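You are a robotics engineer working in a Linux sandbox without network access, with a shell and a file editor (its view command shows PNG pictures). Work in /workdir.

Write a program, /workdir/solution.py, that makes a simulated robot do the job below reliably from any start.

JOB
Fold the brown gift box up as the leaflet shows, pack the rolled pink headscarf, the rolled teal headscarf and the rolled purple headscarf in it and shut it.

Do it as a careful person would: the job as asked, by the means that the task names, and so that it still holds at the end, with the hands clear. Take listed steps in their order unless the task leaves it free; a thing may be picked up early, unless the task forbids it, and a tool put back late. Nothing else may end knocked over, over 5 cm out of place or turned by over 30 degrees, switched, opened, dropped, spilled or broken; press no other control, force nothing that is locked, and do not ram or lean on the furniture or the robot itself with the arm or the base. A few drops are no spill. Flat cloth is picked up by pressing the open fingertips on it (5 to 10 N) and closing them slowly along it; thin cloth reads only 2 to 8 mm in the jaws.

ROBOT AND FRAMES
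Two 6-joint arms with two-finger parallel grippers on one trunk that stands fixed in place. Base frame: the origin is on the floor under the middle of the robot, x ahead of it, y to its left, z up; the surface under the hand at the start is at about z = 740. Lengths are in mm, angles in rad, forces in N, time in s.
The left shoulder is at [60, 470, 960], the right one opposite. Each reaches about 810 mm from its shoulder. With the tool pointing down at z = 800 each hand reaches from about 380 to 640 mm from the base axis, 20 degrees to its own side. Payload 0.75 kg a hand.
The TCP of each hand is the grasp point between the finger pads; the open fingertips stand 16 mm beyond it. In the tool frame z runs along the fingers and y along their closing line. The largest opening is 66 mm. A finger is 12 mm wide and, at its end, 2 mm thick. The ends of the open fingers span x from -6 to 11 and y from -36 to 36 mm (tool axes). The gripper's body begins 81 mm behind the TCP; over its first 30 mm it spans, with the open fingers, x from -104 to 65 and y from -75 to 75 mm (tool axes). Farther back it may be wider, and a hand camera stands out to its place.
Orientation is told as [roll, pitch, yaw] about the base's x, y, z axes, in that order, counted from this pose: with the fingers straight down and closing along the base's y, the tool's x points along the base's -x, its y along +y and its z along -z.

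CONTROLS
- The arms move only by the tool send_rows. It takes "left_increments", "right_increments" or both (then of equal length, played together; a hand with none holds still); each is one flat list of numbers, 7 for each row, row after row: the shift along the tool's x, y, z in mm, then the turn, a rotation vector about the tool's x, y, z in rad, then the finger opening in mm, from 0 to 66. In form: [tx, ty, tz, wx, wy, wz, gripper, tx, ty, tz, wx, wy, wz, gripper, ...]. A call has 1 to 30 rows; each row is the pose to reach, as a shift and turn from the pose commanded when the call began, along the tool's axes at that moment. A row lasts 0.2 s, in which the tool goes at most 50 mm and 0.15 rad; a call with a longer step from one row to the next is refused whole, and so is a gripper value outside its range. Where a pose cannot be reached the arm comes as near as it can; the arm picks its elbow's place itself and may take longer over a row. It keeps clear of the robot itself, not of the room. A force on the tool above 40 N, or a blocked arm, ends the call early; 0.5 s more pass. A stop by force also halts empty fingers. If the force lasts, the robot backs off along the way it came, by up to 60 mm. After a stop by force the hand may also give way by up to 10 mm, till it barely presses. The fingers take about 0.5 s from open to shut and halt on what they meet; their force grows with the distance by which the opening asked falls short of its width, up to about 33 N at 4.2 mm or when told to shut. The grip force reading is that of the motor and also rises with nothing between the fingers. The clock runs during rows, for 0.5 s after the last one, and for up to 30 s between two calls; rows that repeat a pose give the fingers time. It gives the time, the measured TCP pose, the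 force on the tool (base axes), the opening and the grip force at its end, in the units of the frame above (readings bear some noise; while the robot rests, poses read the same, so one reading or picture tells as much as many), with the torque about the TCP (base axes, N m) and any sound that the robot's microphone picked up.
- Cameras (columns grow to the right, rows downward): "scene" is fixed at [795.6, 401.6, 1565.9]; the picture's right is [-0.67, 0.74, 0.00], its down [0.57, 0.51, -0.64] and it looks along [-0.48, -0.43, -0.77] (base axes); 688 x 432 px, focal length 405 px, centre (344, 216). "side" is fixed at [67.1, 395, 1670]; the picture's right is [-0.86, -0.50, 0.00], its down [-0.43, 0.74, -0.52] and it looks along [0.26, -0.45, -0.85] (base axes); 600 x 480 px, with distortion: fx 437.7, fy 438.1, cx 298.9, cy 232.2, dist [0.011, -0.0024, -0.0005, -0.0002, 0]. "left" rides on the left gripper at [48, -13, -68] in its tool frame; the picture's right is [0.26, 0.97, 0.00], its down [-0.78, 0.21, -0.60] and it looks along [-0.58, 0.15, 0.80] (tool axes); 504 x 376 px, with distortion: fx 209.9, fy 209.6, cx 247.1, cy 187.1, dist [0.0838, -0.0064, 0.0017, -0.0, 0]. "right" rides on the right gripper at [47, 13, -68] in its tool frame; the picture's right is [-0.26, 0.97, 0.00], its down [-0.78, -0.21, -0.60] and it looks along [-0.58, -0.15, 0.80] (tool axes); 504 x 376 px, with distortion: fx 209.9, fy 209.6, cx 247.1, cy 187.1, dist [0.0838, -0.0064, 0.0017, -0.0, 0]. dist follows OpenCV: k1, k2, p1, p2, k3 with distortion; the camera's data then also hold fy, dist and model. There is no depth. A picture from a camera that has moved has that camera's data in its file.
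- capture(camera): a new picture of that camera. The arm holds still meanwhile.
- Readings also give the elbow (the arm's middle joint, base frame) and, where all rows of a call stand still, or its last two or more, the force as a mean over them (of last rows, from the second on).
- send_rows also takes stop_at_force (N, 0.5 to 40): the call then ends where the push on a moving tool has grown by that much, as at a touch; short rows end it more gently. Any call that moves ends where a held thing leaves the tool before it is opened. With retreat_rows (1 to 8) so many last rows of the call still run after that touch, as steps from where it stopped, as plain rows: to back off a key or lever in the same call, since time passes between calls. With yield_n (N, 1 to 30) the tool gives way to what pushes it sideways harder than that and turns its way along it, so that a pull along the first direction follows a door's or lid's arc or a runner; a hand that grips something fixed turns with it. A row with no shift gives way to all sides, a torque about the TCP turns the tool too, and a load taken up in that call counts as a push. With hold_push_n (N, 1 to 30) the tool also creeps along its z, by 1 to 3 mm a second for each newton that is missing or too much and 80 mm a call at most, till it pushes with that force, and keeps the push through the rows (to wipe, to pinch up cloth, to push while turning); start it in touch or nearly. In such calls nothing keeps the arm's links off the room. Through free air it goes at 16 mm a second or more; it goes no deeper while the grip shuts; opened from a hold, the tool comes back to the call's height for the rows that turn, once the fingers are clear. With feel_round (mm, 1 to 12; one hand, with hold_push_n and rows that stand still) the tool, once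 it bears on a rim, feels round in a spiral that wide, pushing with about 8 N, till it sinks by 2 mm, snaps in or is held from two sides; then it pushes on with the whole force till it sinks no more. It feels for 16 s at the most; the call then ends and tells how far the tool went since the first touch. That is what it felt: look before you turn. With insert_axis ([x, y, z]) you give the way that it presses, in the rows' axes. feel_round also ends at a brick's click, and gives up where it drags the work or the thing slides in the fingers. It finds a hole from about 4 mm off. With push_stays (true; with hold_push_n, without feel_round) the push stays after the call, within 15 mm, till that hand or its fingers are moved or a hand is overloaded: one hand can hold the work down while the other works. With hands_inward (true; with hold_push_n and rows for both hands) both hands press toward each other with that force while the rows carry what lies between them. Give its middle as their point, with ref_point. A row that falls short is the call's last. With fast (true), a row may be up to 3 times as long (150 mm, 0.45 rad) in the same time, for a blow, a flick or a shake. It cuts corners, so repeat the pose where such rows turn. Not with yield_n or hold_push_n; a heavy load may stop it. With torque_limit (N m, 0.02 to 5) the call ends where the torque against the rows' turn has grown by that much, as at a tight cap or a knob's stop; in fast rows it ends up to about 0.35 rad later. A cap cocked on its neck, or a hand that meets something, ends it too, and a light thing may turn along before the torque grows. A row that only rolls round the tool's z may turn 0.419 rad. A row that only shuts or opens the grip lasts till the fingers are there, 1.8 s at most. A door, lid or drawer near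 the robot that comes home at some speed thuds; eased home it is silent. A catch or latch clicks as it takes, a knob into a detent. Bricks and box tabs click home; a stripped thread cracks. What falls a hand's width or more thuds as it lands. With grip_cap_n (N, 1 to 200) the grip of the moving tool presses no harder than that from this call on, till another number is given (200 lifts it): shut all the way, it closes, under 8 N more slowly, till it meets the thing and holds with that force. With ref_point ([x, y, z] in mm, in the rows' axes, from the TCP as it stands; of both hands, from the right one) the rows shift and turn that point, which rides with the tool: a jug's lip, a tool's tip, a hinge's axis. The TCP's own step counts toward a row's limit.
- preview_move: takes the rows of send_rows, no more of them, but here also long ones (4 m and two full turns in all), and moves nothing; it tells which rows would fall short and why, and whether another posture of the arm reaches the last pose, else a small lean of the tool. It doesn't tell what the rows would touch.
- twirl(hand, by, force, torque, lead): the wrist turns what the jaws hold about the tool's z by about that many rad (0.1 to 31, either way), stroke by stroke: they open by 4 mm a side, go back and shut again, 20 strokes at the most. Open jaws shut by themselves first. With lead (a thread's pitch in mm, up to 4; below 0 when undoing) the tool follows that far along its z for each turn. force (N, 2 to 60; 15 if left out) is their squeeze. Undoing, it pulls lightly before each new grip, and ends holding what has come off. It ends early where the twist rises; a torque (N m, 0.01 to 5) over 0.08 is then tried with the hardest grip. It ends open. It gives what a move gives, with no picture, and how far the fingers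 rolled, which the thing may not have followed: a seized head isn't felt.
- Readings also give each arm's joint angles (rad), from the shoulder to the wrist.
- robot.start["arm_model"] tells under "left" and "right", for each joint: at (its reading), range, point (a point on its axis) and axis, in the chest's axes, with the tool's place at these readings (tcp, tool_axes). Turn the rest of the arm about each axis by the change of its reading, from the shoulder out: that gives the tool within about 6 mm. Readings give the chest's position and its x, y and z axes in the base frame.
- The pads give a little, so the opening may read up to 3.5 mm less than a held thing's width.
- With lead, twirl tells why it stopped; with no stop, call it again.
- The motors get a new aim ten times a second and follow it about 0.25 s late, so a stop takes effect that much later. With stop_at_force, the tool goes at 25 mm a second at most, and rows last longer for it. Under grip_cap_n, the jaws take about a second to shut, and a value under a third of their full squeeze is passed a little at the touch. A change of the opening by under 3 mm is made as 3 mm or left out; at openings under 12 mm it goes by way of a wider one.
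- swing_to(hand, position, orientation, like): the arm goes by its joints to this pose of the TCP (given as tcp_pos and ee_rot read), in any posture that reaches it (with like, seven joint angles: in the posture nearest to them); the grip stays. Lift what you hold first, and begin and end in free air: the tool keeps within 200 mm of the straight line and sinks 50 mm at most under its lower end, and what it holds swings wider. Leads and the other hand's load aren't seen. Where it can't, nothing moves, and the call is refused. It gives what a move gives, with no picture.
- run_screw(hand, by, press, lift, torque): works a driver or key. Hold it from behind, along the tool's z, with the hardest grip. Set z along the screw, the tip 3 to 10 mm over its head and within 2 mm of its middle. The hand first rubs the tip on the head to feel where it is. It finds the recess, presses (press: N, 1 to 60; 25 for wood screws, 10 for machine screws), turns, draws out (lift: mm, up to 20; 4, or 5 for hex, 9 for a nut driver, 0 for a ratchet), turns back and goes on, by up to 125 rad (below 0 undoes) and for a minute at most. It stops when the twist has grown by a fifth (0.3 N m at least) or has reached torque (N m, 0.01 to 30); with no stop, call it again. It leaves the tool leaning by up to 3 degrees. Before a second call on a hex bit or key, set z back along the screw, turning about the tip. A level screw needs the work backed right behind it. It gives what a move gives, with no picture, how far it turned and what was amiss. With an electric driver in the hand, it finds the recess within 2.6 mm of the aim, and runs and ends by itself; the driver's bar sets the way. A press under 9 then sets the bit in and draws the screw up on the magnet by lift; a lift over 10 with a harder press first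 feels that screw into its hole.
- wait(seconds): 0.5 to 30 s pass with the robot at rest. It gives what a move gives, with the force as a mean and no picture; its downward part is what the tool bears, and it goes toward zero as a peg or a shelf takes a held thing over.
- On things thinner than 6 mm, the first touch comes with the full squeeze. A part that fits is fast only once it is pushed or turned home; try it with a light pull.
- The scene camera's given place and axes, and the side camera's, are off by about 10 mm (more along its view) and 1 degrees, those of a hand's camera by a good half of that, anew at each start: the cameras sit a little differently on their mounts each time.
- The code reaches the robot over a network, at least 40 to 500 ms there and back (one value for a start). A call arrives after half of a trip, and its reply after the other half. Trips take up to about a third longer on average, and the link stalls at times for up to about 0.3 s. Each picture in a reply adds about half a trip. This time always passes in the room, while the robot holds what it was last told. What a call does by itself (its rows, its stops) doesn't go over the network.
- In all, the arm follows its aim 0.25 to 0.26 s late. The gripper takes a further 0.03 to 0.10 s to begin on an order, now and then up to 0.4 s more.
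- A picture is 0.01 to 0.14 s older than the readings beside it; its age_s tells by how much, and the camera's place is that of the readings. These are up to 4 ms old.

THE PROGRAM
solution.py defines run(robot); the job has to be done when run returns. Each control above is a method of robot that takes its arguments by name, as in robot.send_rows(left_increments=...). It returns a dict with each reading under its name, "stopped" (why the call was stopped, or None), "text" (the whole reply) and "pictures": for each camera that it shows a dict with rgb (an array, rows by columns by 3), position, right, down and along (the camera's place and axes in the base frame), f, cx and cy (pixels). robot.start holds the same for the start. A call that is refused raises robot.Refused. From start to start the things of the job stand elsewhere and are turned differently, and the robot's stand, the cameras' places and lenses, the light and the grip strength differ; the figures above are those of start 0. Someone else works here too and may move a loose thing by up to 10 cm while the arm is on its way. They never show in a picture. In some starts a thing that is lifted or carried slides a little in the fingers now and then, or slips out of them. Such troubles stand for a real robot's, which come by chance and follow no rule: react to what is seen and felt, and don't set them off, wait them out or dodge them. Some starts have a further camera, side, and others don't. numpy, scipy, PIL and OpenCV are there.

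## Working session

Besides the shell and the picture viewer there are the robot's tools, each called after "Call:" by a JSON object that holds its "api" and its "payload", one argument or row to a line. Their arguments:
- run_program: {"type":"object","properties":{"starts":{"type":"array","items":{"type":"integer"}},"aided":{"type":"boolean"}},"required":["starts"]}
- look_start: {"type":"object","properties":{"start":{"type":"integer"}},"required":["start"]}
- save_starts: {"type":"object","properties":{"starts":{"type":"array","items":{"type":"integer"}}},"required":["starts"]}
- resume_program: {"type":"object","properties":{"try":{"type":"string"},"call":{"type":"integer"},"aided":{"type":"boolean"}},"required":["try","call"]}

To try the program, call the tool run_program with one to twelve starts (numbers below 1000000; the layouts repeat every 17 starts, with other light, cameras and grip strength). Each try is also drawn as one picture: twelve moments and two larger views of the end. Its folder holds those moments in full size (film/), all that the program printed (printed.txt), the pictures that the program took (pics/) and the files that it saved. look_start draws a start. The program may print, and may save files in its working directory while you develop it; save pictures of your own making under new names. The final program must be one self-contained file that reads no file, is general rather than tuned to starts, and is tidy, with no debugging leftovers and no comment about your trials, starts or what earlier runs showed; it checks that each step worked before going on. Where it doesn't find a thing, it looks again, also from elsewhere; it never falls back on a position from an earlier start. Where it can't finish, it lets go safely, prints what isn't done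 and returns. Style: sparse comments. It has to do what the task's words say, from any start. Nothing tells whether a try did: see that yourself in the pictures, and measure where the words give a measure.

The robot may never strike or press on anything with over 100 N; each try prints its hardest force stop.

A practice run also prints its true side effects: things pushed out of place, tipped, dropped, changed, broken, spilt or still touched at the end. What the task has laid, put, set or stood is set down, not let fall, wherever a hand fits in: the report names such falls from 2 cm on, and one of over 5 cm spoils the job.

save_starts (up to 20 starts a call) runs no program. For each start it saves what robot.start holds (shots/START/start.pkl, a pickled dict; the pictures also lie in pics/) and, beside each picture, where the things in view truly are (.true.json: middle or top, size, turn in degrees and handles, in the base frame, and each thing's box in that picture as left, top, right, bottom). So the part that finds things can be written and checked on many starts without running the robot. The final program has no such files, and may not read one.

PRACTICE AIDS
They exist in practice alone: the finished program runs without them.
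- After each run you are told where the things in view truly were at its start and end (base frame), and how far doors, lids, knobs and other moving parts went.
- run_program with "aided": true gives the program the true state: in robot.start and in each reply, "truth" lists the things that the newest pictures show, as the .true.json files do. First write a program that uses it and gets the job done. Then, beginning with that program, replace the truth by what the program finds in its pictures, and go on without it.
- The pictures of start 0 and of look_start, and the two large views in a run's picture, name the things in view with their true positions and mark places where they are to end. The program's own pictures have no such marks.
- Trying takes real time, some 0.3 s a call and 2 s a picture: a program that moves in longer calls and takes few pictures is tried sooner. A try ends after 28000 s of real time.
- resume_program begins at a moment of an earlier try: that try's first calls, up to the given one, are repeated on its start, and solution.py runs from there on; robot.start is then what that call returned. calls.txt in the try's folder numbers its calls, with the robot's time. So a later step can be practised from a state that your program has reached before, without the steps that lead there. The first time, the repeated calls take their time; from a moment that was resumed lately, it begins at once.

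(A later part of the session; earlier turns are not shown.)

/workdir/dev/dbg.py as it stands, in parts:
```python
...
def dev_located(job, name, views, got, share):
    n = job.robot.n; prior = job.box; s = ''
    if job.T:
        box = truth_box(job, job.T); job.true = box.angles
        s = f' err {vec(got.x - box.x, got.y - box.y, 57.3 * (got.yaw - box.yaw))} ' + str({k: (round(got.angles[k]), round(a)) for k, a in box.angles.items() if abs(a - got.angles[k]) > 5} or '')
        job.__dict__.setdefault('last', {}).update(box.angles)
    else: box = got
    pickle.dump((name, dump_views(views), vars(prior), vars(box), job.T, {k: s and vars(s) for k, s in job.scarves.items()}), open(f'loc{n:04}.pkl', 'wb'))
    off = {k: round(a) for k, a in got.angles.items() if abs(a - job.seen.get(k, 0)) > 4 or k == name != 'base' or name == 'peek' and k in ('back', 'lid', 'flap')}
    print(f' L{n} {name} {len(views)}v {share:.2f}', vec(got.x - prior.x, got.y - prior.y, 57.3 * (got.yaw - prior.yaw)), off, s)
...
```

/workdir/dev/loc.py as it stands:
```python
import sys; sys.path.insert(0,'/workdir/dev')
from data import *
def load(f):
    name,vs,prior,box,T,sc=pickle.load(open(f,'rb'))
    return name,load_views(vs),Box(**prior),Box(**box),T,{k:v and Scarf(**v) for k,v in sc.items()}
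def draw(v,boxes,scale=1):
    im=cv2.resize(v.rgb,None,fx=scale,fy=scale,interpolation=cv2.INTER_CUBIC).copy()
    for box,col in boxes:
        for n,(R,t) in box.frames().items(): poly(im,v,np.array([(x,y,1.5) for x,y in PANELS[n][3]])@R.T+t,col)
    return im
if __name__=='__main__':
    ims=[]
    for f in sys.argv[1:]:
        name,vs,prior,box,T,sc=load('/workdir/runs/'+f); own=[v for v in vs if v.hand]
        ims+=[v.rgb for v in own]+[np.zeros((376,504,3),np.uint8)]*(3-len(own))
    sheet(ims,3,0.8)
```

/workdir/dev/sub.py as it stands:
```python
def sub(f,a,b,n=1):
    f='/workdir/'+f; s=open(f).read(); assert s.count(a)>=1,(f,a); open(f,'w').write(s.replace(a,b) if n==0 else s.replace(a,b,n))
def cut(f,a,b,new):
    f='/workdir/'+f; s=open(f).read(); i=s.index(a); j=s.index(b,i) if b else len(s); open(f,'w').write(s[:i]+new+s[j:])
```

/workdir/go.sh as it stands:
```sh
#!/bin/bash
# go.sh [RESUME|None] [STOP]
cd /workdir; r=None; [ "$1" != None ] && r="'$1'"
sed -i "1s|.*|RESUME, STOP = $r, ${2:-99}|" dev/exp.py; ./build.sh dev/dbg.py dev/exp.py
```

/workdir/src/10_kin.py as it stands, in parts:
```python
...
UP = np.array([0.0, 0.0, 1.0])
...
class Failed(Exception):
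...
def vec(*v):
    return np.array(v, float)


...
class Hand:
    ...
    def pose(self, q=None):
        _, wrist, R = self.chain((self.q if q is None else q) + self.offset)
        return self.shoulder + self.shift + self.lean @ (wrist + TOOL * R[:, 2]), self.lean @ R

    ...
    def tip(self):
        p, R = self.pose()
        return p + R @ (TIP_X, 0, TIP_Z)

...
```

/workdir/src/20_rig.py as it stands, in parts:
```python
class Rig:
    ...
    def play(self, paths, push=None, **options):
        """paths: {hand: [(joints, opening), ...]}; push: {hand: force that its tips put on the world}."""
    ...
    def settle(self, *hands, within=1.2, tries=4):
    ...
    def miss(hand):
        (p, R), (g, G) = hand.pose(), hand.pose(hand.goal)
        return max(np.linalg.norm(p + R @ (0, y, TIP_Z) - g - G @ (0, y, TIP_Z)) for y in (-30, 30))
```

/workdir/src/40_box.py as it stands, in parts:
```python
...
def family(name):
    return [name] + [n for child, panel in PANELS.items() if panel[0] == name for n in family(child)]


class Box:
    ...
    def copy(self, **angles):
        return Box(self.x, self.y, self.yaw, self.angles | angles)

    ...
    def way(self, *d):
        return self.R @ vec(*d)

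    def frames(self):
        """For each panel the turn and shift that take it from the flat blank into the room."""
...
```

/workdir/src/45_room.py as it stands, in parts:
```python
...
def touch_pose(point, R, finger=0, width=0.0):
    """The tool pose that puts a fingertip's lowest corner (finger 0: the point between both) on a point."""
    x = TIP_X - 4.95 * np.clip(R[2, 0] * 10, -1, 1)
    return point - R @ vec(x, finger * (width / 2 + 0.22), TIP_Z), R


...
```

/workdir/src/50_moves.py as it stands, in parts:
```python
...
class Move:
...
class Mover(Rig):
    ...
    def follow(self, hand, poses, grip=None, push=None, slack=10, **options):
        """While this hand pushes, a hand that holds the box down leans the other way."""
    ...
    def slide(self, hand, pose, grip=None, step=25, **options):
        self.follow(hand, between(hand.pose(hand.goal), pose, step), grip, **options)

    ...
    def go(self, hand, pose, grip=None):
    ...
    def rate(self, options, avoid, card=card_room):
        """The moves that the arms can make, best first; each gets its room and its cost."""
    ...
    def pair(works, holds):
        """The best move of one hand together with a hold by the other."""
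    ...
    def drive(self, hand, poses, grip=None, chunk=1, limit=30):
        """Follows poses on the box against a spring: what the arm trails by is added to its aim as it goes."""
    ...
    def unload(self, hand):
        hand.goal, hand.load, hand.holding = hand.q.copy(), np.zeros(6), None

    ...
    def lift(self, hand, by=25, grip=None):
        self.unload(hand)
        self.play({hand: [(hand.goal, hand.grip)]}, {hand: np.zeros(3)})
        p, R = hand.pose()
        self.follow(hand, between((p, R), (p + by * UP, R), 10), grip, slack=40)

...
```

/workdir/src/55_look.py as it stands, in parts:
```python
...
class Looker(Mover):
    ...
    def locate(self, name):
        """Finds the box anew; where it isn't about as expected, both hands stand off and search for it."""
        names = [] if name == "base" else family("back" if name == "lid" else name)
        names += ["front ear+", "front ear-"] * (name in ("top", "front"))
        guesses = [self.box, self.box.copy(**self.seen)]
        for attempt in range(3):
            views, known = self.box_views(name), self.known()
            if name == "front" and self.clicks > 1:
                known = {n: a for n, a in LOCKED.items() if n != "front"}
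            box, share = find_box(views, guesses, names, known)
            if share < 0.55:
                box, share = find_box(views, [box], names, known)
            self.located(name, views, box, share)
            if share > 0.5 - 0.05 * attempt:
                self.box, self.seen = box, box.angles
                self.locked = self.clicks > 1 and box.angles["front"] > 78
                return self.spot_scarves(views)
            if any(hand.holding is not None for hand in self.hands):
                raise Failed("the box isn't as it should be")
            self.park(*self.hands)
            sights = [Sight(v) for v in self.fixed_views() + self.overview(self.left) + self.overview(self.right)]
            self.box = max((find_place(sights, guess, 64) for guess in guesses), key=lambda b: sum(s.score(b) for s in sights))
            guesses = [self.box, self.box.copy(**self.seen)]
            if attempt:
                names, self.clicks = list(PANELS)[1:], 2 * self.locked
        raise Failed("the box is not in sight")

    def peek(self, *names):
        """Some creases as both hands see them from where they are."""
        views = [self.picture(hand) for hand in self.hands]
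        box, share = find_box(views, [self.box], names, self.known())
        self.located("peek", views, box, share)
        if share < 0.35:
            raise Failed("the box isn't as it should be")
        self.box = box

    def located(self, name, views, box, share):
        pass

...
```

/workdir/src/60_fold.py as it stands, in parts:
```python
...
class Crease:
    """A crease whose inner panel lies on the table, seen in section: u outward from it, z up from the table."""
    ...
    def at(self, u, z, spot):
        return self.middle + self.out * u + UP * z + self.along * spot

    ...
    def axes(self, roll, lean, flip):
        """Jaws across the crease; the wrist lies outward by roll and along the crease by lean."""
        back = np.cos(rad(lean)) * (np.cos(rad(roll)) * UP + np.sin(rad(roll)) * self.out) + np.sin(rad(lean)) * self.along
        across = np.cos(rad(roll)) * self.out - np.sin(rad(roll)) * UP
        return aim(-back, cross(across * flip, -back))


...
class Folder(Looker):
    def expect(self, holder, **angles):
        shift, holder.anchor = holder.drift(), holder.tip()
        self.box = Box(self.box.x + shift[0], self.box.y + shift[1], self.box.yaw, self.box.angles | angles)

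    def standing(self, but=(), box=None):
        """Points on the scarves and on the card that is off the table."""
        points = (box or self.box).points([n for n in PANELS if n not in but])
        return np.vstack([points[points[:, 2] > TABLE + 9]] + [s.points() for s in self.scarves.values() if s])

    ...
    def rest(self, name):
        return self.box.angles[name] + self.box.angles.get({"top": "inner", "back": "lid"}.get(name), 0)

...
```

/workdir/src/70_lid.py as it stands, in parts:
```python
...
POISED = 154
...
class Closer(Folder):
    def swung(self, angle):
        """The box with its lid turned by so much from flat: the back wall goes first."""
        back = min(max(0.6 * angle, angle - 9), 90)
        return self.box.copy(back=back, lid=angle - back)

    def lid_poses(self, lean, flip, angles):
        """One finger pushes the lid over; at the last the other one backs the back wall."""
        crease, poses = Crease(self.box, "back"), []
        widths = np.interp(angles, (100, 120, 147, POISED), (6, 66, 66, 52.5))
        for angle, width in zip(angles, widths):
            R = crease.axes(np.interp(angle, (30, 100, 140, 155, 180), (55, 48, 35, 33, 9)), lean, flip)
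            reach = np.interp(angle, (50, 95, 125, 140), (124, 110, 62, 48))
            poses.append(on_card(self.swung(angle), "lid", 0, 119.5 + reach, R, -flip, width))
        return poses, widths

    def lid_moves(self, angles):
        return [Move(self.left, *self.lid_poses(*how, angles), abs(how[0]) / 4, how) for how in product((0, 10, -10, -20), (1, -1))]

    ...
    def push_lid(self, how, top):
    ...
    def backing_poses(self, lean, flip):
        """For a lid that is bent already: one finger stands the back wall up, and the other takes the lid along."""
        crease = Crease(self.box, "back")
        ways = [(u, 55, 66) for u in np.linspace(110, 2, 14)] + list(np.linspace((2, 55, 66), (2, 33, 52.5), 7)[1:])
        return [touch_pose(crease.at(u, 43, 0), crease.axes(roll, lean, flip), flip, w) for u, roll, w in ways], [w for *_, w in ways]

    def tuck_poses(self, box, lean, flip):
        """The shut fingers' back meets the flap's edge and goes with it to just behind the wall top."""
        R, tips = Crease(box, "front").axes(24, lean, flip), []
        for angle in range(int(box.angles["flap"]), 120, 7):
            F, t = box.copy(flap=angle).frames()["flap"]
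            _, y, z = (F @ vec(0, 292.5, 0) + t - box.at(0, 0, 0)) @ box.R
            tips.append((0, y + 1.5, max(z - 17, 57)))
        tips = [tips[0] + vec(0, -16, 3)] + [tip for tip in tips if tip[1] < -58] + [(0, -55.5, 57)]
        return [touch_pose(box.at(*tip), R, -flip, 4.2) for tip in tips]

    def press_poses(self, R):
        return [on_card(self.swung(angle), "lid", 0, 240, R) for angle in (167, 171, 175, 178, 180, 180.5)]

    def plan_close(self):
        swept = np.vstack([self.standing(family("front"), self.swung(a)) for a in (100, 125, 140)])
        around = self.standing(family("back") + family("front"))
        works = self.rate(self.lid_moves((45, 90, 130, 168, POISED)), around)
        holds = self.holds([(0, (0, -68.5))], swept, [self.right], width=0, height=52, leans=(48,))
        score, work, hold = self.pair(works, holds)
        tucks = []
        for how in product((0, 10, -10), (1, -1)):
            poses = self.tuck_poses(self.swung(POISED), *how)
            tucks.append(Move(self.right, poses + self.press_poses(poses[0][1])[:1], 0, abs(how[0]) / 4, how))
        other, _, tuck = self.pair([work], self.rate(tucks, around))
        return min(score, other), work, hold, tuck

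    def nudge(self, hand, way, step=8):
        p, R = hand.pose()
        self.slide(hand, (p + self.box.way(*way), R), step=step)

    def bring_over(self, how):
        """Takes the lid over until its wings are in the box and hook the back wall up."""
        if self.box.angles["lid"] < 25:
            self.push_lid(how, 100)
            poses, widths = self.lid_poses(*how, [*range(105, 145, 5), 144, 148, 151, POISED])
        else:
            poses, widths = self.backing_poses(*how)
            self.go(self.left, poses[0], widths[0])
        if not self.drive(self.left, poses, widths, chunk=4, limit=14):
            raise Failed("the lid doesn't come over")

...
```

Call:
{"api": "resume_program", "payload": {
  "try": "050_start1",
  "call": 1103,
  "aided": true
}}

```text
start 1: the program ran to its end; ended at 2215 s after 110 calls; force stops 1, the hardest at 41 N; side effects: scarf roll pink is still touched; picture: runs/051_start1/film.png
truly, at the start (base frame, mm): brown gift box middle [429.0, -18.0, 741.0], turned 26.0 degrees; rolled pink headscarf middle [577.0, 264.0, 752.0], turned -117.0 degrees; brown gift box inside top [429.0, -17.0, 743.0], turned 26.0 degrees; rolled teal headscarf middle [471.0, -277.0, 752.0], turned -117.0 degrees; rolled purple headscarf middle [470.0, -380.0, 752.0], turned -72.0 degrees; brown gift box left front ear middle [364.0, -158.0, 741.0], turned to -0.0 degrees (shut 90.0, open 0.0); brown gift box back wall middle [388.0, 68.0, 741.0], turned to -0.0 degrees (shut 90.0, open 0.0); brown gift box lid middle [348.0, 149.0, 741.0], turned to -0.0 degrees (shut 90.0, open 0.0); brown gift box left back ear middle [280.0, 15.0, 741.0], turned to 0.0 degrees (shut 90.0, open 0.0); brown gift box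 left lid wing middle [248.0, 104.0, 741.0], turned to 0.0 degrees (shut 90.0, open 0.0); brown gift box inner wall middle [495.0, -153.0, 741.0], turned to -0.0 degrees (shut 90.0, open 0.0); brown gift box left side middle [321.0, -71.0, 741.0], turned to 0.0 degrees (shut 90.0, open 0.0); brown gift box wall top middle [483.0, -129.0, 741.0], turned to -0.0 degrees (shut 90.0, open 0.0); brown gift box lid flap middle [311.0, 227.0, 741.0], turned to 0.0 degrees (shut 90.0, open 0.0); brown gift box front wall middle [471.0, -104.0, 741.0], turned to -0.0 degrees (shut 90.0, open 0.0); brown gift box right back ear middle [496.0, 120.0, 741.0], turned to 0.0 degrees (shut 90.0, open 0.0)
truly, at the end (base frame, mm): brown gift box middle [390.0, -69.0, 741.0], turned -2.0 degrees; rolled pink headscarf middle [-40.0, -7.0, 845.0], turned 58.0 degrees; brown gift box inside top [390.0, -67.0, 743.0], turned -2.0 degrees; rolled teal headscarf middle [443.0, -64.0, 755.0], turned 178.0 degrees; rolled purple headscarf middle [389.0, -62.0, 755.0], turned -2.0 degrees; brown gift box wall top middle [387.0, -137.0, 790.0], turned to 80.4 degrees (shut 90.0, open 0.0); brown gift box left front ear middle [320.0, -135.0, 766.0], turned to 89.6 degrees (shut 90.0, open 0.0); brown gift box front wall middle [387.0, -140.0, 766.0], turned to 89.5 degrees (shut 90.0, open 0.0); brown gift box inner wall middle [388.0, -133.0, 767.0], turned to 98.6 degrees (shut 90.0, open 0.0); brown gift box lid flap middle [388.0, -129.0, 770.0], turned to 87.2 degrees (shut 90.0, open 0.0); brown gift box right front ear middle [455.0, -139.0, 766.0], turned to 89.6 degrees (shut 90.0, open 0.0); brown gift box left lid wing middle [298.0, -61.0, 772.0], turned to 90.4 degrees (shut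 90.0, open 0.0); brown gift box left side middle [293.0, -65.0, 766.0], turned to 89.2 degrees (shut 90.0, open 0.0); brown gift box lid middle [390.0, -61.0, 790.0], turned to 92.4 degrees (shut 90.0, open 0.0); brown gift box right lid wing middle [482.0, -68.0, 772.0], turned to 90.1 degrees (shut 90.0, open 0.0); brown gift box right side middle [487.0, -72.0, 766.0], turned to 89.2 degrees (shut 90.0, open 0.0)
truly, parts that move: brown gift box left front ear turns from 90 (shut) to 0 (open) degrees: -0 at the start, -12.5 to 152 on the way, 89.6 at the end; brown gift box back wall turns from 90 (shut) to 0 (open) degrees: -0 at the start, -0.1 to 90.5 on the way, 87.3 at the end; brown gift box lid turns from 90 (shut) to 0 (open) degrees: -0 at the start, -3.3 to 92.4 on the way, 92.4 at the end; brown gift box left back ear turns from 90 (shut) to 0 (open) degrees: 0 at the start, -12.5 to 150.4 on the way, 89.5 at the end; brown gift box left lid wing turns from 90 (shut) to 0 (open) degrees: 0 at the start, 0 to 172 on the way, 90.4 at the end; brown gift box inner wall turns from 90 (shut) to 0 (open) degrees: -0 at the start, -1.1 to 110.5 on the way, 98.6 at the end; brown gift box left side turns from 90 (shut) to 0 (open) degrees: 0 at the start, 0 to 90.1 on the way, 89.2 at the end; brown gift box wall top turns from 90 (shut) to 0 (open) degrees: -0 at the start, -0.1 to 100.6 on the way, 80.4 at the end
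  1110 close 10 (0, 1) [ 0.  -0.7 -0.7] (0, -1) w0.0/0 g25 F[ 0.5  2.7 16.3] [393.0, -65.0] -2.0 2 {}
  1120 over w52.2/52 g0 F[-2.   4.8  3.2] d[-0.7  0.7] H[ 2.2  0.4 17. ] [393.0, -66.0] -2.0  {'back': 90.5, 'lid': 60.2, 'back ear+': 90.0, 'back ear-': 90.0}
 L1126 peek 2v 0.46 [ 2.6 -3.9 -0.6] {'back': 91, 'lid': 60, 'flap': 101, 'back ear-': 87}  err [ 0.2 -0.2  0.3] {'flap': (101, 44), 'back ear+': (81, 90)}
  1132 bent True w0.0/0 g25 F[-3.2 -6.  -0.6] d[ 2.3 -4.7] H[0.2 7.9 5.7] [396.0, -76.0] 0.0  {'flap': 109.1, 'lid': 51.3}
  1136 lowered L[-2.6  6.8 16.9] m12.2 w0.0/0 g26 F[-1.4 -4.5 -3.7] [396.0, -76.0] 0.0  {'flap': 116.4, 'lid': 58.1}
 L1140 peek 2v 0.48 [-5.3 -0.8  1.3] {'back': 89, 'lid': 79, 'flap': 14, 'back ear-': 87}  err [-0.7 -1.8  1.6] {'flap': (14, 51)}
 L1146 peek 2v 0.51 [-1.5 -3.5 -0.8] {'back': 86, 'lid': 63, 'flap': 45}  err [-2.7  0.6 -0. ] {'flap': (45, 51)}
  1154 bent True w0.0/0 g26 F[-2.2 -3.2  2.1] d[-1.4 -1.1] H[ 3.5  0.5 -0.5] [391.0, -78.0] -1.0  {'flap': 91.1, 'back': 83.3}
  1159 lowered L[-5.6  9.6 17.2] m12.2 w0.0/0 g26 F[ 0.  -4.6 -4. ] [393.0, -79.0] -2.0  {'flap': 103.5, 'back': 90.5, 'lid': 60.2, 'back ear+': 90.1, 'back ear-': 90.1}
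 L1163 peek 2v 0.53 [ 5.  -1.3  0.6] {'back': 86, 'lid': 76, 'flap': 73}  err [-0.2 -0.2  0.4] {'flap': (73, 89)}
 L1168 peek 2v 0.52 [-2.1 -0.1 -0.2] {'back': 84, 'lid': 65, 'flap': 5}  err [-1.7 -0.9  0.1] {'flap': (5, 65)}
  1178 bent True w0.0/0 g25 F[-2.4 -3.4  0.8] d[-1.1  1.1] H[2.4 1.3 0.7] [392.0, -79.0] -1.0  {'flap': 92.8, 'back': 83.0}
  1185 lowered L[ 2.  -2.3 13.5] m4.9 w0.0/0 g25 F[ 0.  -3.6 -1.1] [395.0, -80.0] -2.0  {'flap': 105.1, 'back': 85.1, 'lid': 74.4}
 L1189 peek 2v 0.55 [ 1.   6.4 -0.7] {'back': 87, 'lid': 89, 'flap': 92}  err [-1.4  1.4  0.7] 
  1195 pressed w0.0/0 g26 F[-1.2  0.9  1.9] [391.0, -71.0] -2.0  {'flap': 87.4, 'lid': 92.1}
 L1210 lid 3v 0.64 [0.  3.4 0.3] {'lid': 89}  err [0.4 0.9 0.1] 
MARK s16 1211
```

```bash
cd /workdir && python3 dev/show.py runs/051_start1/loc1126.pkl runs/051_start1/loc1140.pkl runs/051_start1/loc1163.pkl runs/051_start1/loc1189.pkl; cat dev/show.py; grep -n -i "pink" runs/050_start1/printed.txt | cut -c1-200; awk '$1>=1118 && $1<=1140' runs/051_start1/log.txt | cut -c1-190
```

```text
import sys; sys.path.insert(0,'/workdir/dev')
from loc import *
ims=[]
for f in sys.argv[1:]:
    name,vs,prior,box,T,sc=load('/workdir/runs/'+f); own=[v for v in vs if v.hand]
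    ims+=[draw(v,[(box,(255,0,0))]) for v in own]+[np.zeros((376,504,3),np.uint8)]*(3-len(own))
sheet(ims,3,0.9)
53:  660 grasp pink left [0, 0, 1] w41.2/0 g12 F[ 2.5 -0.6 -0.8] [399.0, -21.0] 1.0  {}
83:  926 grasp pink left [-12, 0, -1] w41.2/0 g11 F[ 1.4 -1.  -0.4] [394.0, -65.0] -2.0  {}
85:packing the pink headscarf: the headscarf is not in the fingers
87:  977 grasp pink left [-12, 0, -1] w41.2/0 g13 F[ 1.  -0.3  0.5] [394.0, -65.0] -2.0  {}
1118 t2088 l tip[396.3  -3.5 806.6] m25.2 o9 F[-1.5  2.8  4.7] w66.1 g0 q5=0.66 | r tip[ 391.3 -133.3  795. ] m2.7 o19 F[ 1.3  4.6 15.1] w0.0 g26 q5=0.73 
1119 t2089 l tip[396.2 -13.  797.6] m11.7 o13 F[-2.   4.8  3.2] w52.2 g0 q5=0.68 | r tip[ 390.3 -132.4  794.4] m2.4 o19 F[ 2.2  0.4 17. ] w0.0 g25 q5=0.73 
1121 t2090 l tip[396.5 -13.  797.8] m4.0 o13 F[-2.7  7.7  6.7] w51.9 g0 q5=0.68 | r tip[ 391.2 -132.9  795.3] m1.5 o11 F[-2.6 -4.5  4.3] w0.0 g25 q5=0.73 
1122 t2091 l tip[396.1 -12.9 797.8] m3.9 o13 F[-2.7  5.6  6.4] w52.2 g0 q5=0.68 | r tip[ 391.  -133.4  798.1] m3.9 o19 F[ 0.5 -1.5 -3.2] w0.0 g25 q5=0.73 
1123 t2093 l tip[396.  -14.2 798.5] m2.9 o12 F[-0.9  3.7  3.3] w52.2 g0 q5=0.68 | r tip[ 390.8 -182.6  809. ] m50.8 o13 F[ 2.8  1.2 -2.6] w0.0 g25 q5=0.80 
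1124 t2098 l tip[396.4 -14.6 798.6] m3.0 o12 F[-1.   2.9  2.8] w52.2 g0 q5=0.68 | r tip[ 384.8 -196.3  837.4] m55.3 o18 F[ 0.3 -0.6 -2. ] w0.0 g25 q5=0.72 
1127 t2102 l tip[396.8 -15.1 799.2] m3.4 o11 F[-1.4  6.3  7.2] w52.2 g0 q5=0.68 | r tip[ 388.  -150.7  799.2] m60.5 o17 F[-4.3 -5.8  0. ] w0.0 g25 q5=0.65 
1128 t2103 l tip[396.7 -15.3 799.4] m3.3 o11 F[-2.   6.   9.3] w52.2 g1 q5=0.68 | r tip[ 390.1 -150.   799.9] m5.6 o31 F[-2.4 -5.  -2.8] w0.0 g27 q5=0.64 
1129 t2104 l tip[397.4 -14.8 800. ] m4.3 o11 F[-2.2  8.9  9. ] w52.2 g0 q5=0.68 | r tip[ 392.1 -146.4  803.8] m1.7 o27 F[ 0.3 -3.6 -2.9] w0.0 g25 q5=0.64 
1130 t2105 l tip[399.5 -16.  803. ] m7.9 o17 F[-2.2  9.1  9.9] w52.2 g0 q5=0.68 | r tip[ 396.2 -131.7  798. ] m16.9 o19 F[-1.8 -7.3 -1.9] w0.0 g26 q5=0.63 
1131 t2106 l tip[398.3 -19.  804. ] m8.4 o25 F[0.2 7.9 5.7] w51.9 g0 q5=0.68 | r tip[ 394.9 -128.2  797.4] m2.5 o17 F[-3.2 -6.  -0.6] w0.0 g25 q5=0.64 
1133 t2107 l tip[397.9 -17.7 803.7] m8.3 o10 F[-3.   6.3  8.4] w52.5 g1 q5=0.71 | r tip[ 394.2 -126.9  797. ] m3.1 o16 F[-2.1 -6.   0.2] w0.0 g26 q5=0.64 
1134 t2108 l tip[397.5 -20.3 802. ] m9.5 o12 F[-2.5  6.2 11. ] w52.5 g1 q5=0.76 | r tip[ 393.5 -126.2  797. ] m4.0 o16 F[-1.5 -4.7 -1.6] w0.0 g26 q5=0.64 
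1135 t2109 l tip[397.5 -20.1 802.9] m11.4 o17 F[-2.6  6.8 16.9] w52.5 g1 q5=0.83 | r tip[ 393.8 -126.3  796. ] m3.7 o17 F[-1.4 -4.5 -3.7] w0.0 g26 q5=0.64 
1137 t2111 l tip[397.6 -21.  802.5] m12.1 o17 F[ 0.7  4.3 13.8] w52.8 g2 q5=0.83 | r tip[ 394.  -144.8  797.7] m18.5 o22 F[ 0.8 -0.6 -3.6] w0.0 g25 q5=0.64 
1138 t2113 l tip[392.1 -20.  790.6] m3.9 o7 F[ 1.7 -0.8  4. ] w52.5 g1 q5=0.83 | r tip[ 393.6 -184.2  843.9] m59.9 o13 F[ 2.2  0.4 -1.4] w0.0 g25 q5=0.73 Traceback (most recent call last):
  File "/workdir/dev/show.py", line 5, in <module>
    name,vs,prior,box,T,sc=load('/workdir/runs/'+f); own=[v for v in vs if v.hand]
                           ~~~~^^^^^^^^^^^^^^^^^^^^
  File "/workdir/dev/loc.py", line 4, in load
    name,vs,prior,box,T,sc=pickle.load(open(f,'rb'))
                                       ~~~~^^^^^^^^
FileNotFoundError: [Errno 2] No such file or directory: '/workdir/runs/runs/051_start1/loc1126.pkl'
```

View /tmp/m.png

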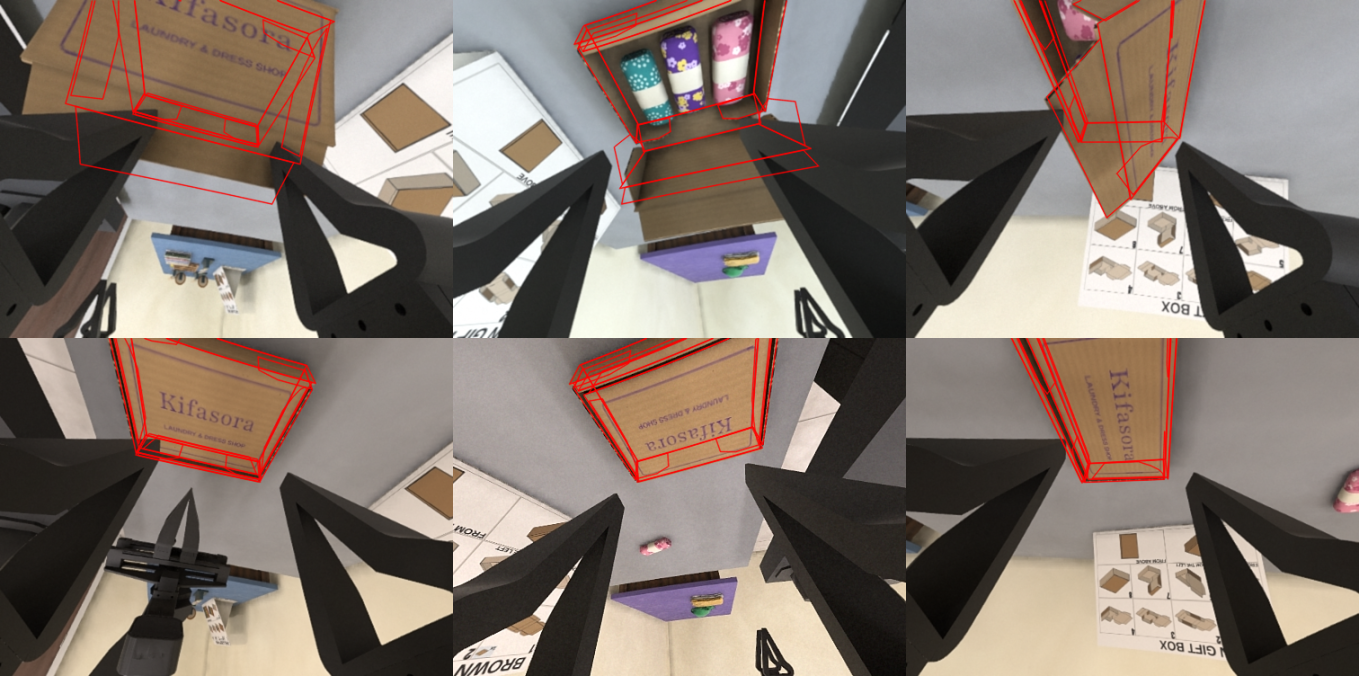

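View /workdir/runs/051_start1/film.png

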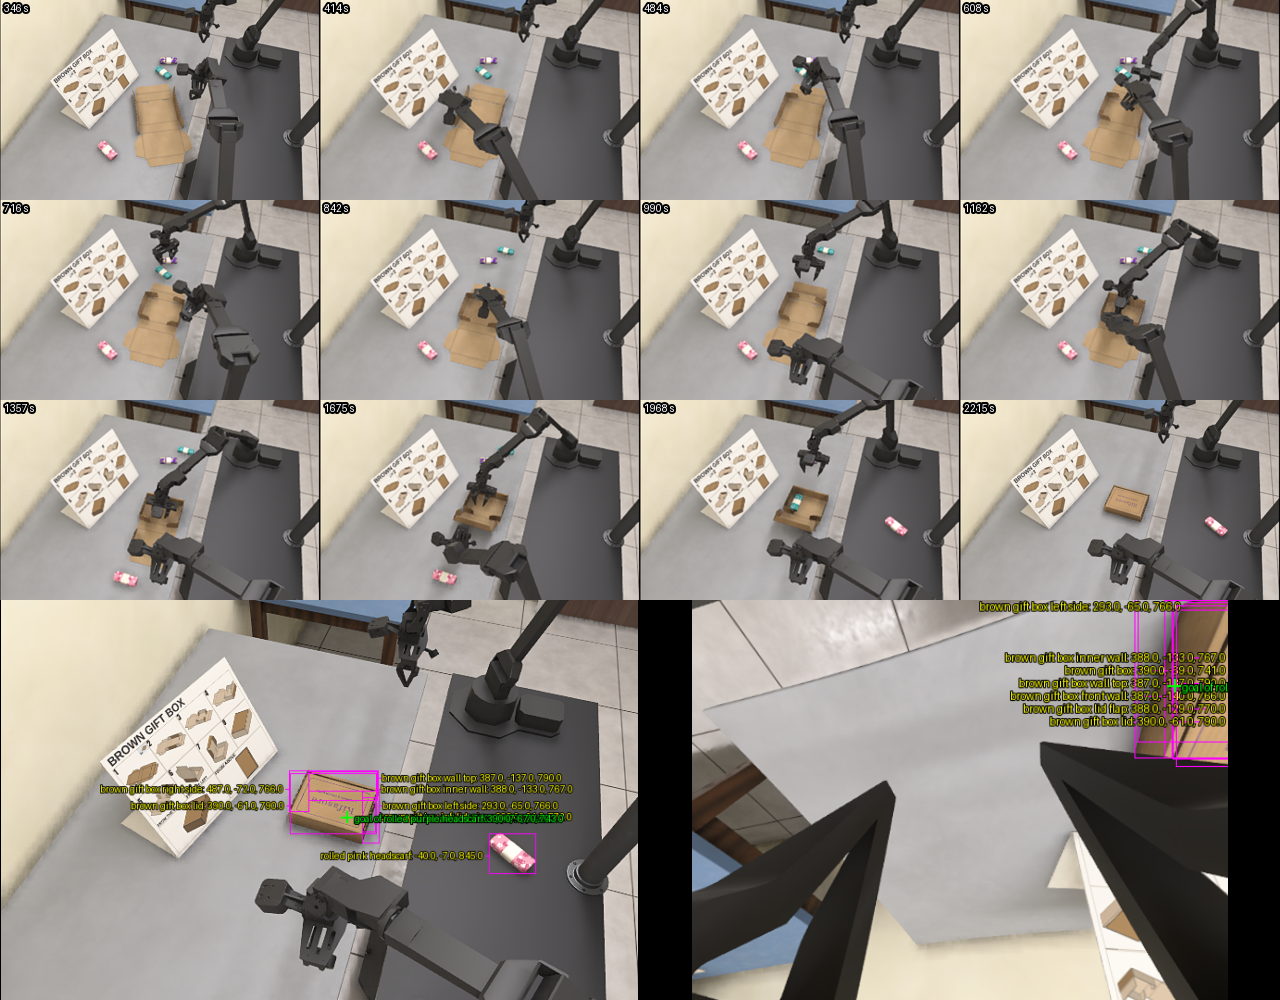

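```bash
cd /workdir && python3 dev/show.py 051_start1/loc1126.pkl 051_start1/loc1140.pkl 051_start1/loc1163.pkl 051_start1/loc1189.pkl; sed -n '83,89p' runs/050_start1/printed.txt | cut -c1-330;  awk '$1>=920 && $1<=995' runs/050_start1/log.txt | sed 's/| r tip.*q5=[0-9.]*//' | cut -c1-150; sed -n '925,935p' runs/051_start1/calls.txt | cut -c1-200
```

```text
  926 grasp pink left [-12, 0, -1] w41.2/0 g11 F[ 1.4 -1.  -0.4] [394.0, -65.0] -2.0  {}
  TROUBLE 929 ['stops so far: 1, the hardest at 41 N', 'stopped in row 6 (left hand): the held thing left the tool; the commanded pose is now the measured one']
packing the pink headscarf: the headscarf is not in the fingers
 L950 base 3v 0.61 [-0.7  0.6 -0.3] {}  err [-0.4  0.7 -0.1] 
  977 grasp pink left [-12, 0, -1] w41.2/0 g13 F[ 1.  -0.3  0.5] [394.0, -65.0] -2.0  {}
  986 carried w41.2/0 g12 F[ 0.5 -1.3 -1.2] [394.0, -65.0] -2.0  {}
  992 put w41.2/0 g12 F[-0.1  0.9  3.3] [394.0, -65.0] -2.0  {}
920 t1720 l tip[424.8 359.6 844.4] m1.6 o13 F[-0.9  0.2 -0.9] w65.5 g0 q5=0.69  
922 t1723 l tip[459.  357.  774.6] m78.8 o12 F[-2.2 -0.4  1.8] w65.5 g0 q5=0.53  
923 t1724 l tip[460.7 355.1 776.3] m0.9 o15 F[-1.7  0.8  0. ] w65.5 g0 q5=0.54  
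924 t1725 l tip[462.6 356.2 743.2] m33.4 o4 F[0.  0.1 1.1] w65.5 g0 q5=0.44  
925 t1727 l tip[462.5 353.5 745.9] m3.0 o13 F[ 1.4 -1.  -0.4] w41.2 g11 q5=0.45  
927 t1729 l tip[462.2 355.9 751.8] m7.4 o15 F[ 2.3 -1.8 -2.6] w41.2 g11 q5=0.46  
928 t1730 l tip[462.8 355.8 785.6] m33.2 o19 F[ 0.   0.6 -2.2] w41.2 g11 q5=0.55  
929 t1732 l tip[460.7 355.3 914.5] m129.9 o442 F[ 0.3  0.1 -1.7] w25.8 g0 q5=0.94  stopped in row 6 (left hand): the held thing left the tool; the com
930 t1739 l tip[344.2 -69.2 833.7] m470.5 o3 F[1.  0.6 1.9] w0.0 g25 q5=1.19  
931 t1740 l tip[354.  -63.5 830.7] m9.9 o19 F[ 3.1 -4.8 -0.7] w0.0 g25 q5=1.18  
932 t1741 l tip[342.2 -66.1 830.8] m4.6 o18 F[ 3.3 -6.1 -0.7] w0.0 g26 q5=1.18  
933 t1742 l tip[347.2 -61.9 831.3] m4.3 o5 F[-2.   5.1 -0.2] w0.0 g25 q5=1.18  
934 t1742 l tip[344.1 -64.3 830.8] m2.6 o8 F[-1.6  3.7  0.2] w0.0 g25 q5=1.18  
935 t1744 l tip[346.4 -63.1 831.2] m3.3 o3 F[-2.9  5.5  0.3] w66.1 g0 q5=1.18  
936 t1745 l tip[345.8 -60.4 822.4] m9.4 o9 F[-1.1  1.9  0.2] w66.1 g0 q5=1.18  
937 t1746 l tip[345.8 -60.4 822.4] m9.4 o9 F[0.3 0.1 0.5] w66.1 g0 q5=1.18  
938 t1747 l tip[342.5 -59.1 816.6] m16.2 o17 F[ 1.4 -3.4 -0.1] w66.1 g0 q5=1.17  
939 t1749 l tip[337.  -50.6 871.8] m52.3 o30 F[ 0.  -0.3 -0.8] w66.1 g0 q5=1.30  
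940 t1751 l tip[410.6  23.  886.2] m101.8 o22 F[ 3.9 -5.   0.2] w66.1 g0 q5=1.20  
941 t1752 l tip[407.   21.9 885.9] m8.4 o22 F[-1.2  1.7 -1.7] w66.1 g0 q5=1.20  
943 t1756 l tip[284.1 369.4 977.8] m421.3 o4 F[ 1.9 -1.4 -0.1] w66.1 g0 q5=1.33  
944 t1762 l tip[283.1 369.8 977.7] m5.8 o4 F[ 1.6 -1.4  1.4] w66.1 g0 q5=1.33  
945 t1763 l tip[283.2 370.  977.7] m5.7 o4 F[ 0.8 -0.6  0.2] w66.1 g0 q5=1.33  
947 t1768 l tip[282.9 370.1 977.9] m6.0 o4 F[ 0.7 -0.1  0.8] w66.1 g0 q5=1.33  
948 t1772 l tip[312.5 -22.  884.5] m406.7 o14 F[-2.9  3.8  0.2] w66.1 g0 q5=1.14  
949 t1774 l tip[319.1 -17.8 887.2] m5.4 o27 F[ 0.9 -1.3 -0.7] w66.1 g0 q5=1.15  
951 t1779 l tip[286.8 370.9 977.6] m406.1 o5 F[ 1.9 -1.1  0.8] w66.1 g0 q5=1.32  
952 t1782 l tip[285.9 371.2 977.2] m4.1 o5 F[ 1.3 -0.3  0.1] w66.1 g0 q5=1.32  
953 t1783 l tip[285.9 371.2 977.2] m4.1 o5 F[ 1.7 -1.1  0.5] w66.1 g0 q5=1.32  
955 t1786 l tip[285.9 371.2 977.2] m4.1 o5 F[ 1.3 -1.3 -0.1] w66.1 g0 q5=1.32  
956 t1787 l tip[285.6 371.3 977. ] m4.0 o5 F[ 0.8 -1.3 -0.2] w66.1 g0 q5=1.32  
958 t1790 l tip[285.6 371.3 977. ] m4.0 o5 F[ 0.2 -0.5  0.1] w66.1 g0 q5=1.32  
959 t1791 l tip[285.6 371.3 977. ] m4.0 o5 F[1.1 0.  0. ] w66.1 g0 q5=1.32  
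961 t1794 l tip[298.4 147.4 983.5] m223.3 o9 F[-1.5  3.4 -1.6] w66.1 g0 q5=1.15  
962 t1795 l tip[301.5 148.2 983.5] m2.1 o10 F[ 0.1 -1.3 -0.2] w66.1 g0 q5=1.15  
964 t1798 l tip[332.6 328.2 998.3] m184.5 o6 F[ 1.1 -2.3  0.7] w66.1 g0 q5=0.91  
965 t1799 l tip[332.9 327.7 991.6] m3.7 o10 F[-1.1 -0.4 -1.2] w66.1 g0 q5=0.91  
967 t1801 l tip[287.4 368.8 973.9] m66.6 o6 F[-1.8  0.7 -0.8] w66.1 g0 q5=1.32  
968 t1802 l tip[286.8 369.5 976.3] m2.5 o7 F[ 0.4 -1.3  0.7] w66.1 g0 q5=1.33  
970 t1806 l tip[430.5 355.2 842.4] m194.9 o9 F[-2.5 -0.1  0.8] w66.1 g0 q5=0.70  
971 t1807 l tip[430.7 353.7 845.3] m1.5 o11 F[ 2.3 -1.2 -1.4] w66.1 g0 q5=0.69  
973 t1809 l tip[458.1 356.3 775.2] m75.6 o10 F[-2.1  0.6  1. ] w66.1 g0 q5=0.53  
974 t1810 l tip[458.7 353.5 775.6] m1.7 o19 F[-0.8 -0.1 -2. ] w66.1 g0 q5=0.53  
975 t1812 l tip[458.3 356.  741.7] m35.0 o6 F[ 1.3 -0.2  0.4] w66.1 g0 q5=0.44  
976 t1814 l tip[458. 355. 744.] m1.4 o17 F[ 1.  -0.3  0.5] w41.2 g13 q5=0.45  
978 t1815 l tip[459.7 354.4 751.9] m7.5 o15 F[ 3.2 -0.5 -2.1] w41.2 g13 q5=0.46  
979 t1817 l tip[459.3 355.  784.2] m31.7 o20 F[-0.5 -0.1 -1.5] w41.2 g13 q5=0.56  
980 t1824 l tip[339.1 -65.7 939. ] m488.8 o27 F[ 3.3 -6.3  1.7] w41.2 g13 q5=1.56  
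981 t1825 l tip[339.4 -65.5 826.1] m465.5 o8 F[-0.2 -1.6  0.3] w41.2 g12 q5=1.18  
982 t1826 l tip[349.5 -57.1 824.8] m9.1 o25 F[ 3.3 -4.6 -1.1] w41.2 g12 q5=1.18  
983 t1827 l tip[340.4 -65.6 827.6] m4.9 o28 F[ 2.1 -3.6 -2.7] w41.2 g12 q5=1.17  
984 t1828 l tip[345.4 -59.5 827.6] m3.5 o28 F[ 0.7 -1.4 -1.3] w41.2 g13 q5=1.18  
985 t1829 l tip[342.9 -65.1 828.9] m2.8 o23 F[ 0.5 -1.3 -1.2] w41.2 g12 q5=1.17  
987 t1831 l tip[344.6 -62.8 781.7] m47.0 o9 F[ 0.3 -1.1  0.4] w41.2 g12 q5=1.05  
988 t1832 l tip[342.7 -60.  777. ] m3.3 o15 F[-3.8  4.1  0.6] w41.2 g12 q5=1.07  
989 t1833 l tip[345.4 -65.3 783.1] m5.8 o18 F[-2.6  4.  -0.2] w41.2 g12 q5=1.07  
990 t1834 l tip[344.8 -62.6 778.2] m1.0 o14 F[ 0.3 -1.7  0.2] w41.2 g12 q5=1.06  
991 t1836 l tip[342.1 -62.2 747.9] m30.8 o8 F[-0.1  0.9  3.3] w41.2 g12 q5=1.01  
993 t1837 l tip[343.2 -61.2 745.5] m3.6 o15 F[-3.2  4.2  0.6] w46.4 g0 q5=1.02  
994 t1840 l tip[344.6 -60.8 824. ] m75.7 o32 F[-1.  -0.2 -3. ] w46.4 g0 q5=1.19  
995 t1842 l tip[346.1 -36.6 847.3] m32.1 o25 F[ 3.3 -5.1 -1.1] w66.1 g0 q5=1.14  
925 1727.3 s send_rows
926 1727.5 s capture
927 1728.9 s send_rows
928 1730.4 s send_rows
929 1737.2 s send_rows
930 1743.3 s send_rows
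931 1744.2 s send_rows
932 1745.1 s send_rows
933 1746.0 s send_rows
934 1746.9 s send_rows
935 1748.0 s send_rows
```

View /tmp/m.png

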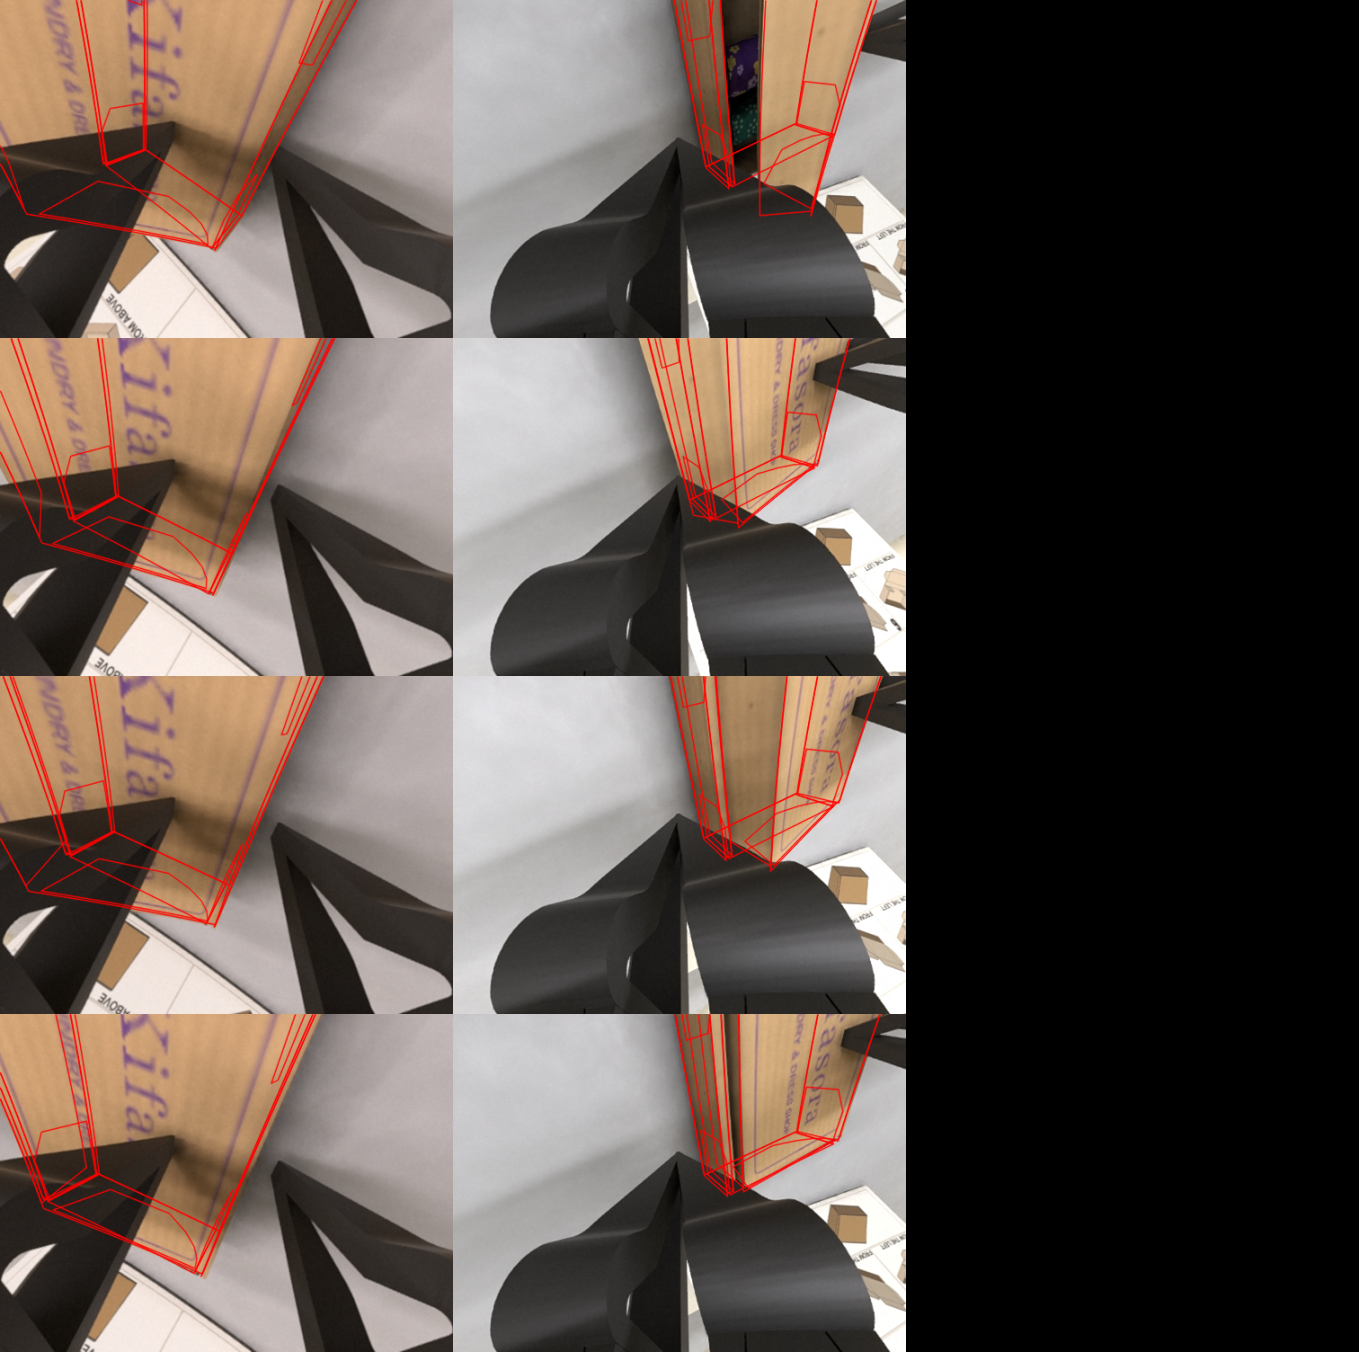

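```bash
cd /workdir && python3 - <<'E'
import sys; sys.path.insert(0,'dev')
from sub import *
sub('src/70_lid.py','''        widths = np.interp(angles, (100, 120, 147, POISED), (6, 66, 66, 52.5))''','''        widths = np.interp(angles, (100, 120, 147, POISED, 168), (6, 66, 66, 52.5, 58.5))''')
sub('src/70_lid.py','''(30, 100, 140, 155, 180), (55, 48, 35, 33, 9))''','''(30, 100, 140, POISED), (55, 48, 35, 33))''')
cut('src/70_lid.py','    def tuck_poses(self',None,'''    def tuck_poses(self, box, lean, flip):
        """The shut fingers' back meets the flap's edge and goes with it to just behind the wall top."""
        R, tips = Crease(box, "front").axes(22, lean, flip), []
        for angle in range(min(int(box.angles["flap"]), 60), 120, 7):
            F, t = box.copy(flap=angle).frames()["flap"]
            _, y, z = (F @ vec(0, 292.5, 0) + t - box.at(0, 0, 0)) @ box.R
            tips.append((0, y + 3, max(z - 17, 57)))
        tips = [tips[0] + vec(0, -22, 3)] + [tip for tip in tips if tip[1] < -58] + [(0, -56, 57)]
        return [touch_pose(box.at(*tip), R, -flip, 4.2) for tip in tips]

    def plan_close(self):
        swept = np.vstack([self.standing(family("front"), self.swung(a)) for a in (100, 125, 140)])
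        around = self.standing(family("back") + family("front"))
        works = self.rate(self.lid_moves((45, 90, 130, 180, POISED)), around)
        holds = self.holds([(0, (0, -68.5))], swept, [self.right], width=0, height=52, leans=(48,))
        score, work, hold = self.pair(works, holds)
        tucks = [Move(self.right, self.tuck_poses(self.swung(POISED), *how), 0, abs(how[0]) / 4, how)
                 for how in product((0, 10, -10), (1, -1))]
        other, _, tuck = self.pair([work], self.rate(tucks, around))
        return min(score, other), work, hold, tuck

    def nudge(self, hand, way, step=8):
        p, R = hand.pose()
        self.slide(hand, (p + self.box.way(*way), R), step=step)

    def bring_over(self, how):
        """Takes the lid over until its wings are in the box and hook the back wall up."""
        if self.box.angles["lid"] < 25:
            self.push_lid(how, 100)
            poses, widths = self.lid_poses(*how, [*range(105, 145, 5), 144, 148, 151, POISED])
        else:
            poses, widths = self.backing_poses(*how)
            self.go(self.left, poses[0], widths[0])
        if not self.drive(self.left, poses, widths, chunk=4, limit=14):
            raise Failed("the lid doesn't come over")

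    def bear_down(self, poses, widths):
        """The left hand adds force only downward, so as not to shove the box along."""
        hand, push = self.left, 0.0
        for i in range(len(poses) + 5):
            i = min(i, len(poses) - 1)
            self.follow(hand, [poses[i]] * 2, widths[i], push=-UP * push)
            lag = hand.pose()[0][2] - poses[i][0][2]
            if i == len(poses) - 1 and (lag < 1 or hand.force[2] > 22):
                break
            push = np.clip(push + 0.5 * lag, 0, 26)

    def tuck(self, how, lowering):
        """The right hand bends the flap in, and the left one bears the lid down until the flap is behind the wall."""
        left, right = self.hands
        left.holding, left.anchor = np.zeros(3), left.tip()
        self.locate("lid")
        if not 144 < self.rest("back") < 161:
            raise Failed("the lid isn't where it should be")
        poses = self.tuck_poses(self.box, *how)
        self.go(right, poses[0], 0)
        self.settle(right, within=2)
        if not self.drive(right, poses[1:], chunk=3, limit=14):
            raise Failed("the flap doesn't bend")
        self.debug("bent", right)
        self.expect(left)
        self.bear_down(*lowering)
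        self.debug(f"lowered L{left.force} m{self.miss(left):.1f}", right)
        self.unload(right)
        self.nudge(right, (0, -10, 1), 2)
        self.play({left: [(left.goal, left.grip)]}, {left: -UP * 3})
        self.nudge(right, (0, -50, 30), 10)
        self.box = self.swung(168).copy(flap=92)
        self.locate("lid")
        if self.box.angles["flap"] < 74 or self.rest("back") < 160:
            raise Failed("the flap stayed outside")

    def close(self):
        left, right = self.hands
        score, work, hold, tuck = self.plan_close()
        self.hold(hold, 20)
        self.debug(f"close {score:.0f} {work.how} {hold.how[1][:, 0]} {tuck.how}", right)
        self.bring_over(work.how)
        self.debug("over", left)
        self.expect(right)
        lowering, pressing = (self.lid_poses(*work.how, angles) for angles in ((157, 161, 165, 168), (172, 177, 183)))
        self.box = self.swung(POISED)
        self.lift(right, 4)
        self.nudge(right, (0, -50, 10), 10)
        self.tuck(tuck.how, lowering)
        self.bear_down(*pressing)
        self.debug(f"pressed m{self.miss(left):.1f}", left, None, ("scene", "right"))
        self.lift(left, 30)
        self.nudge(left, (0, 60, 30))
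        # Until the lid is seen to stay shut, the hands keep clear of where it would spring to.
        self.seen, self.box = self.box.copy(back=89, lid=91, flap=88).angles, self.box.copy(back=50, lid=52, flap=50)
''')
cut('src/55_look.py','    def peek(self','    def located(','')
sub('src/55_look.py','''            if share > 0.5 - 0.05 * attempt:
''','''            held = any(hand.holding is not None for hand in self.hands)
            if share > 0.5 - 0.05 * attempt - 0.08 * held:
''')
sub('src/55_look.py','''            if any(hand.holding is not None for hand in self.hands):
''','''            if held:
''')
sub('dev/dbg.py',"or name == 'peek' and k in ('back', 'lid', 'flap')}","or name == 'lid' and k in ('back', 'flap')}")
E
./go.sh 050_start1/s15.pkl
```

```text
(no output)
```

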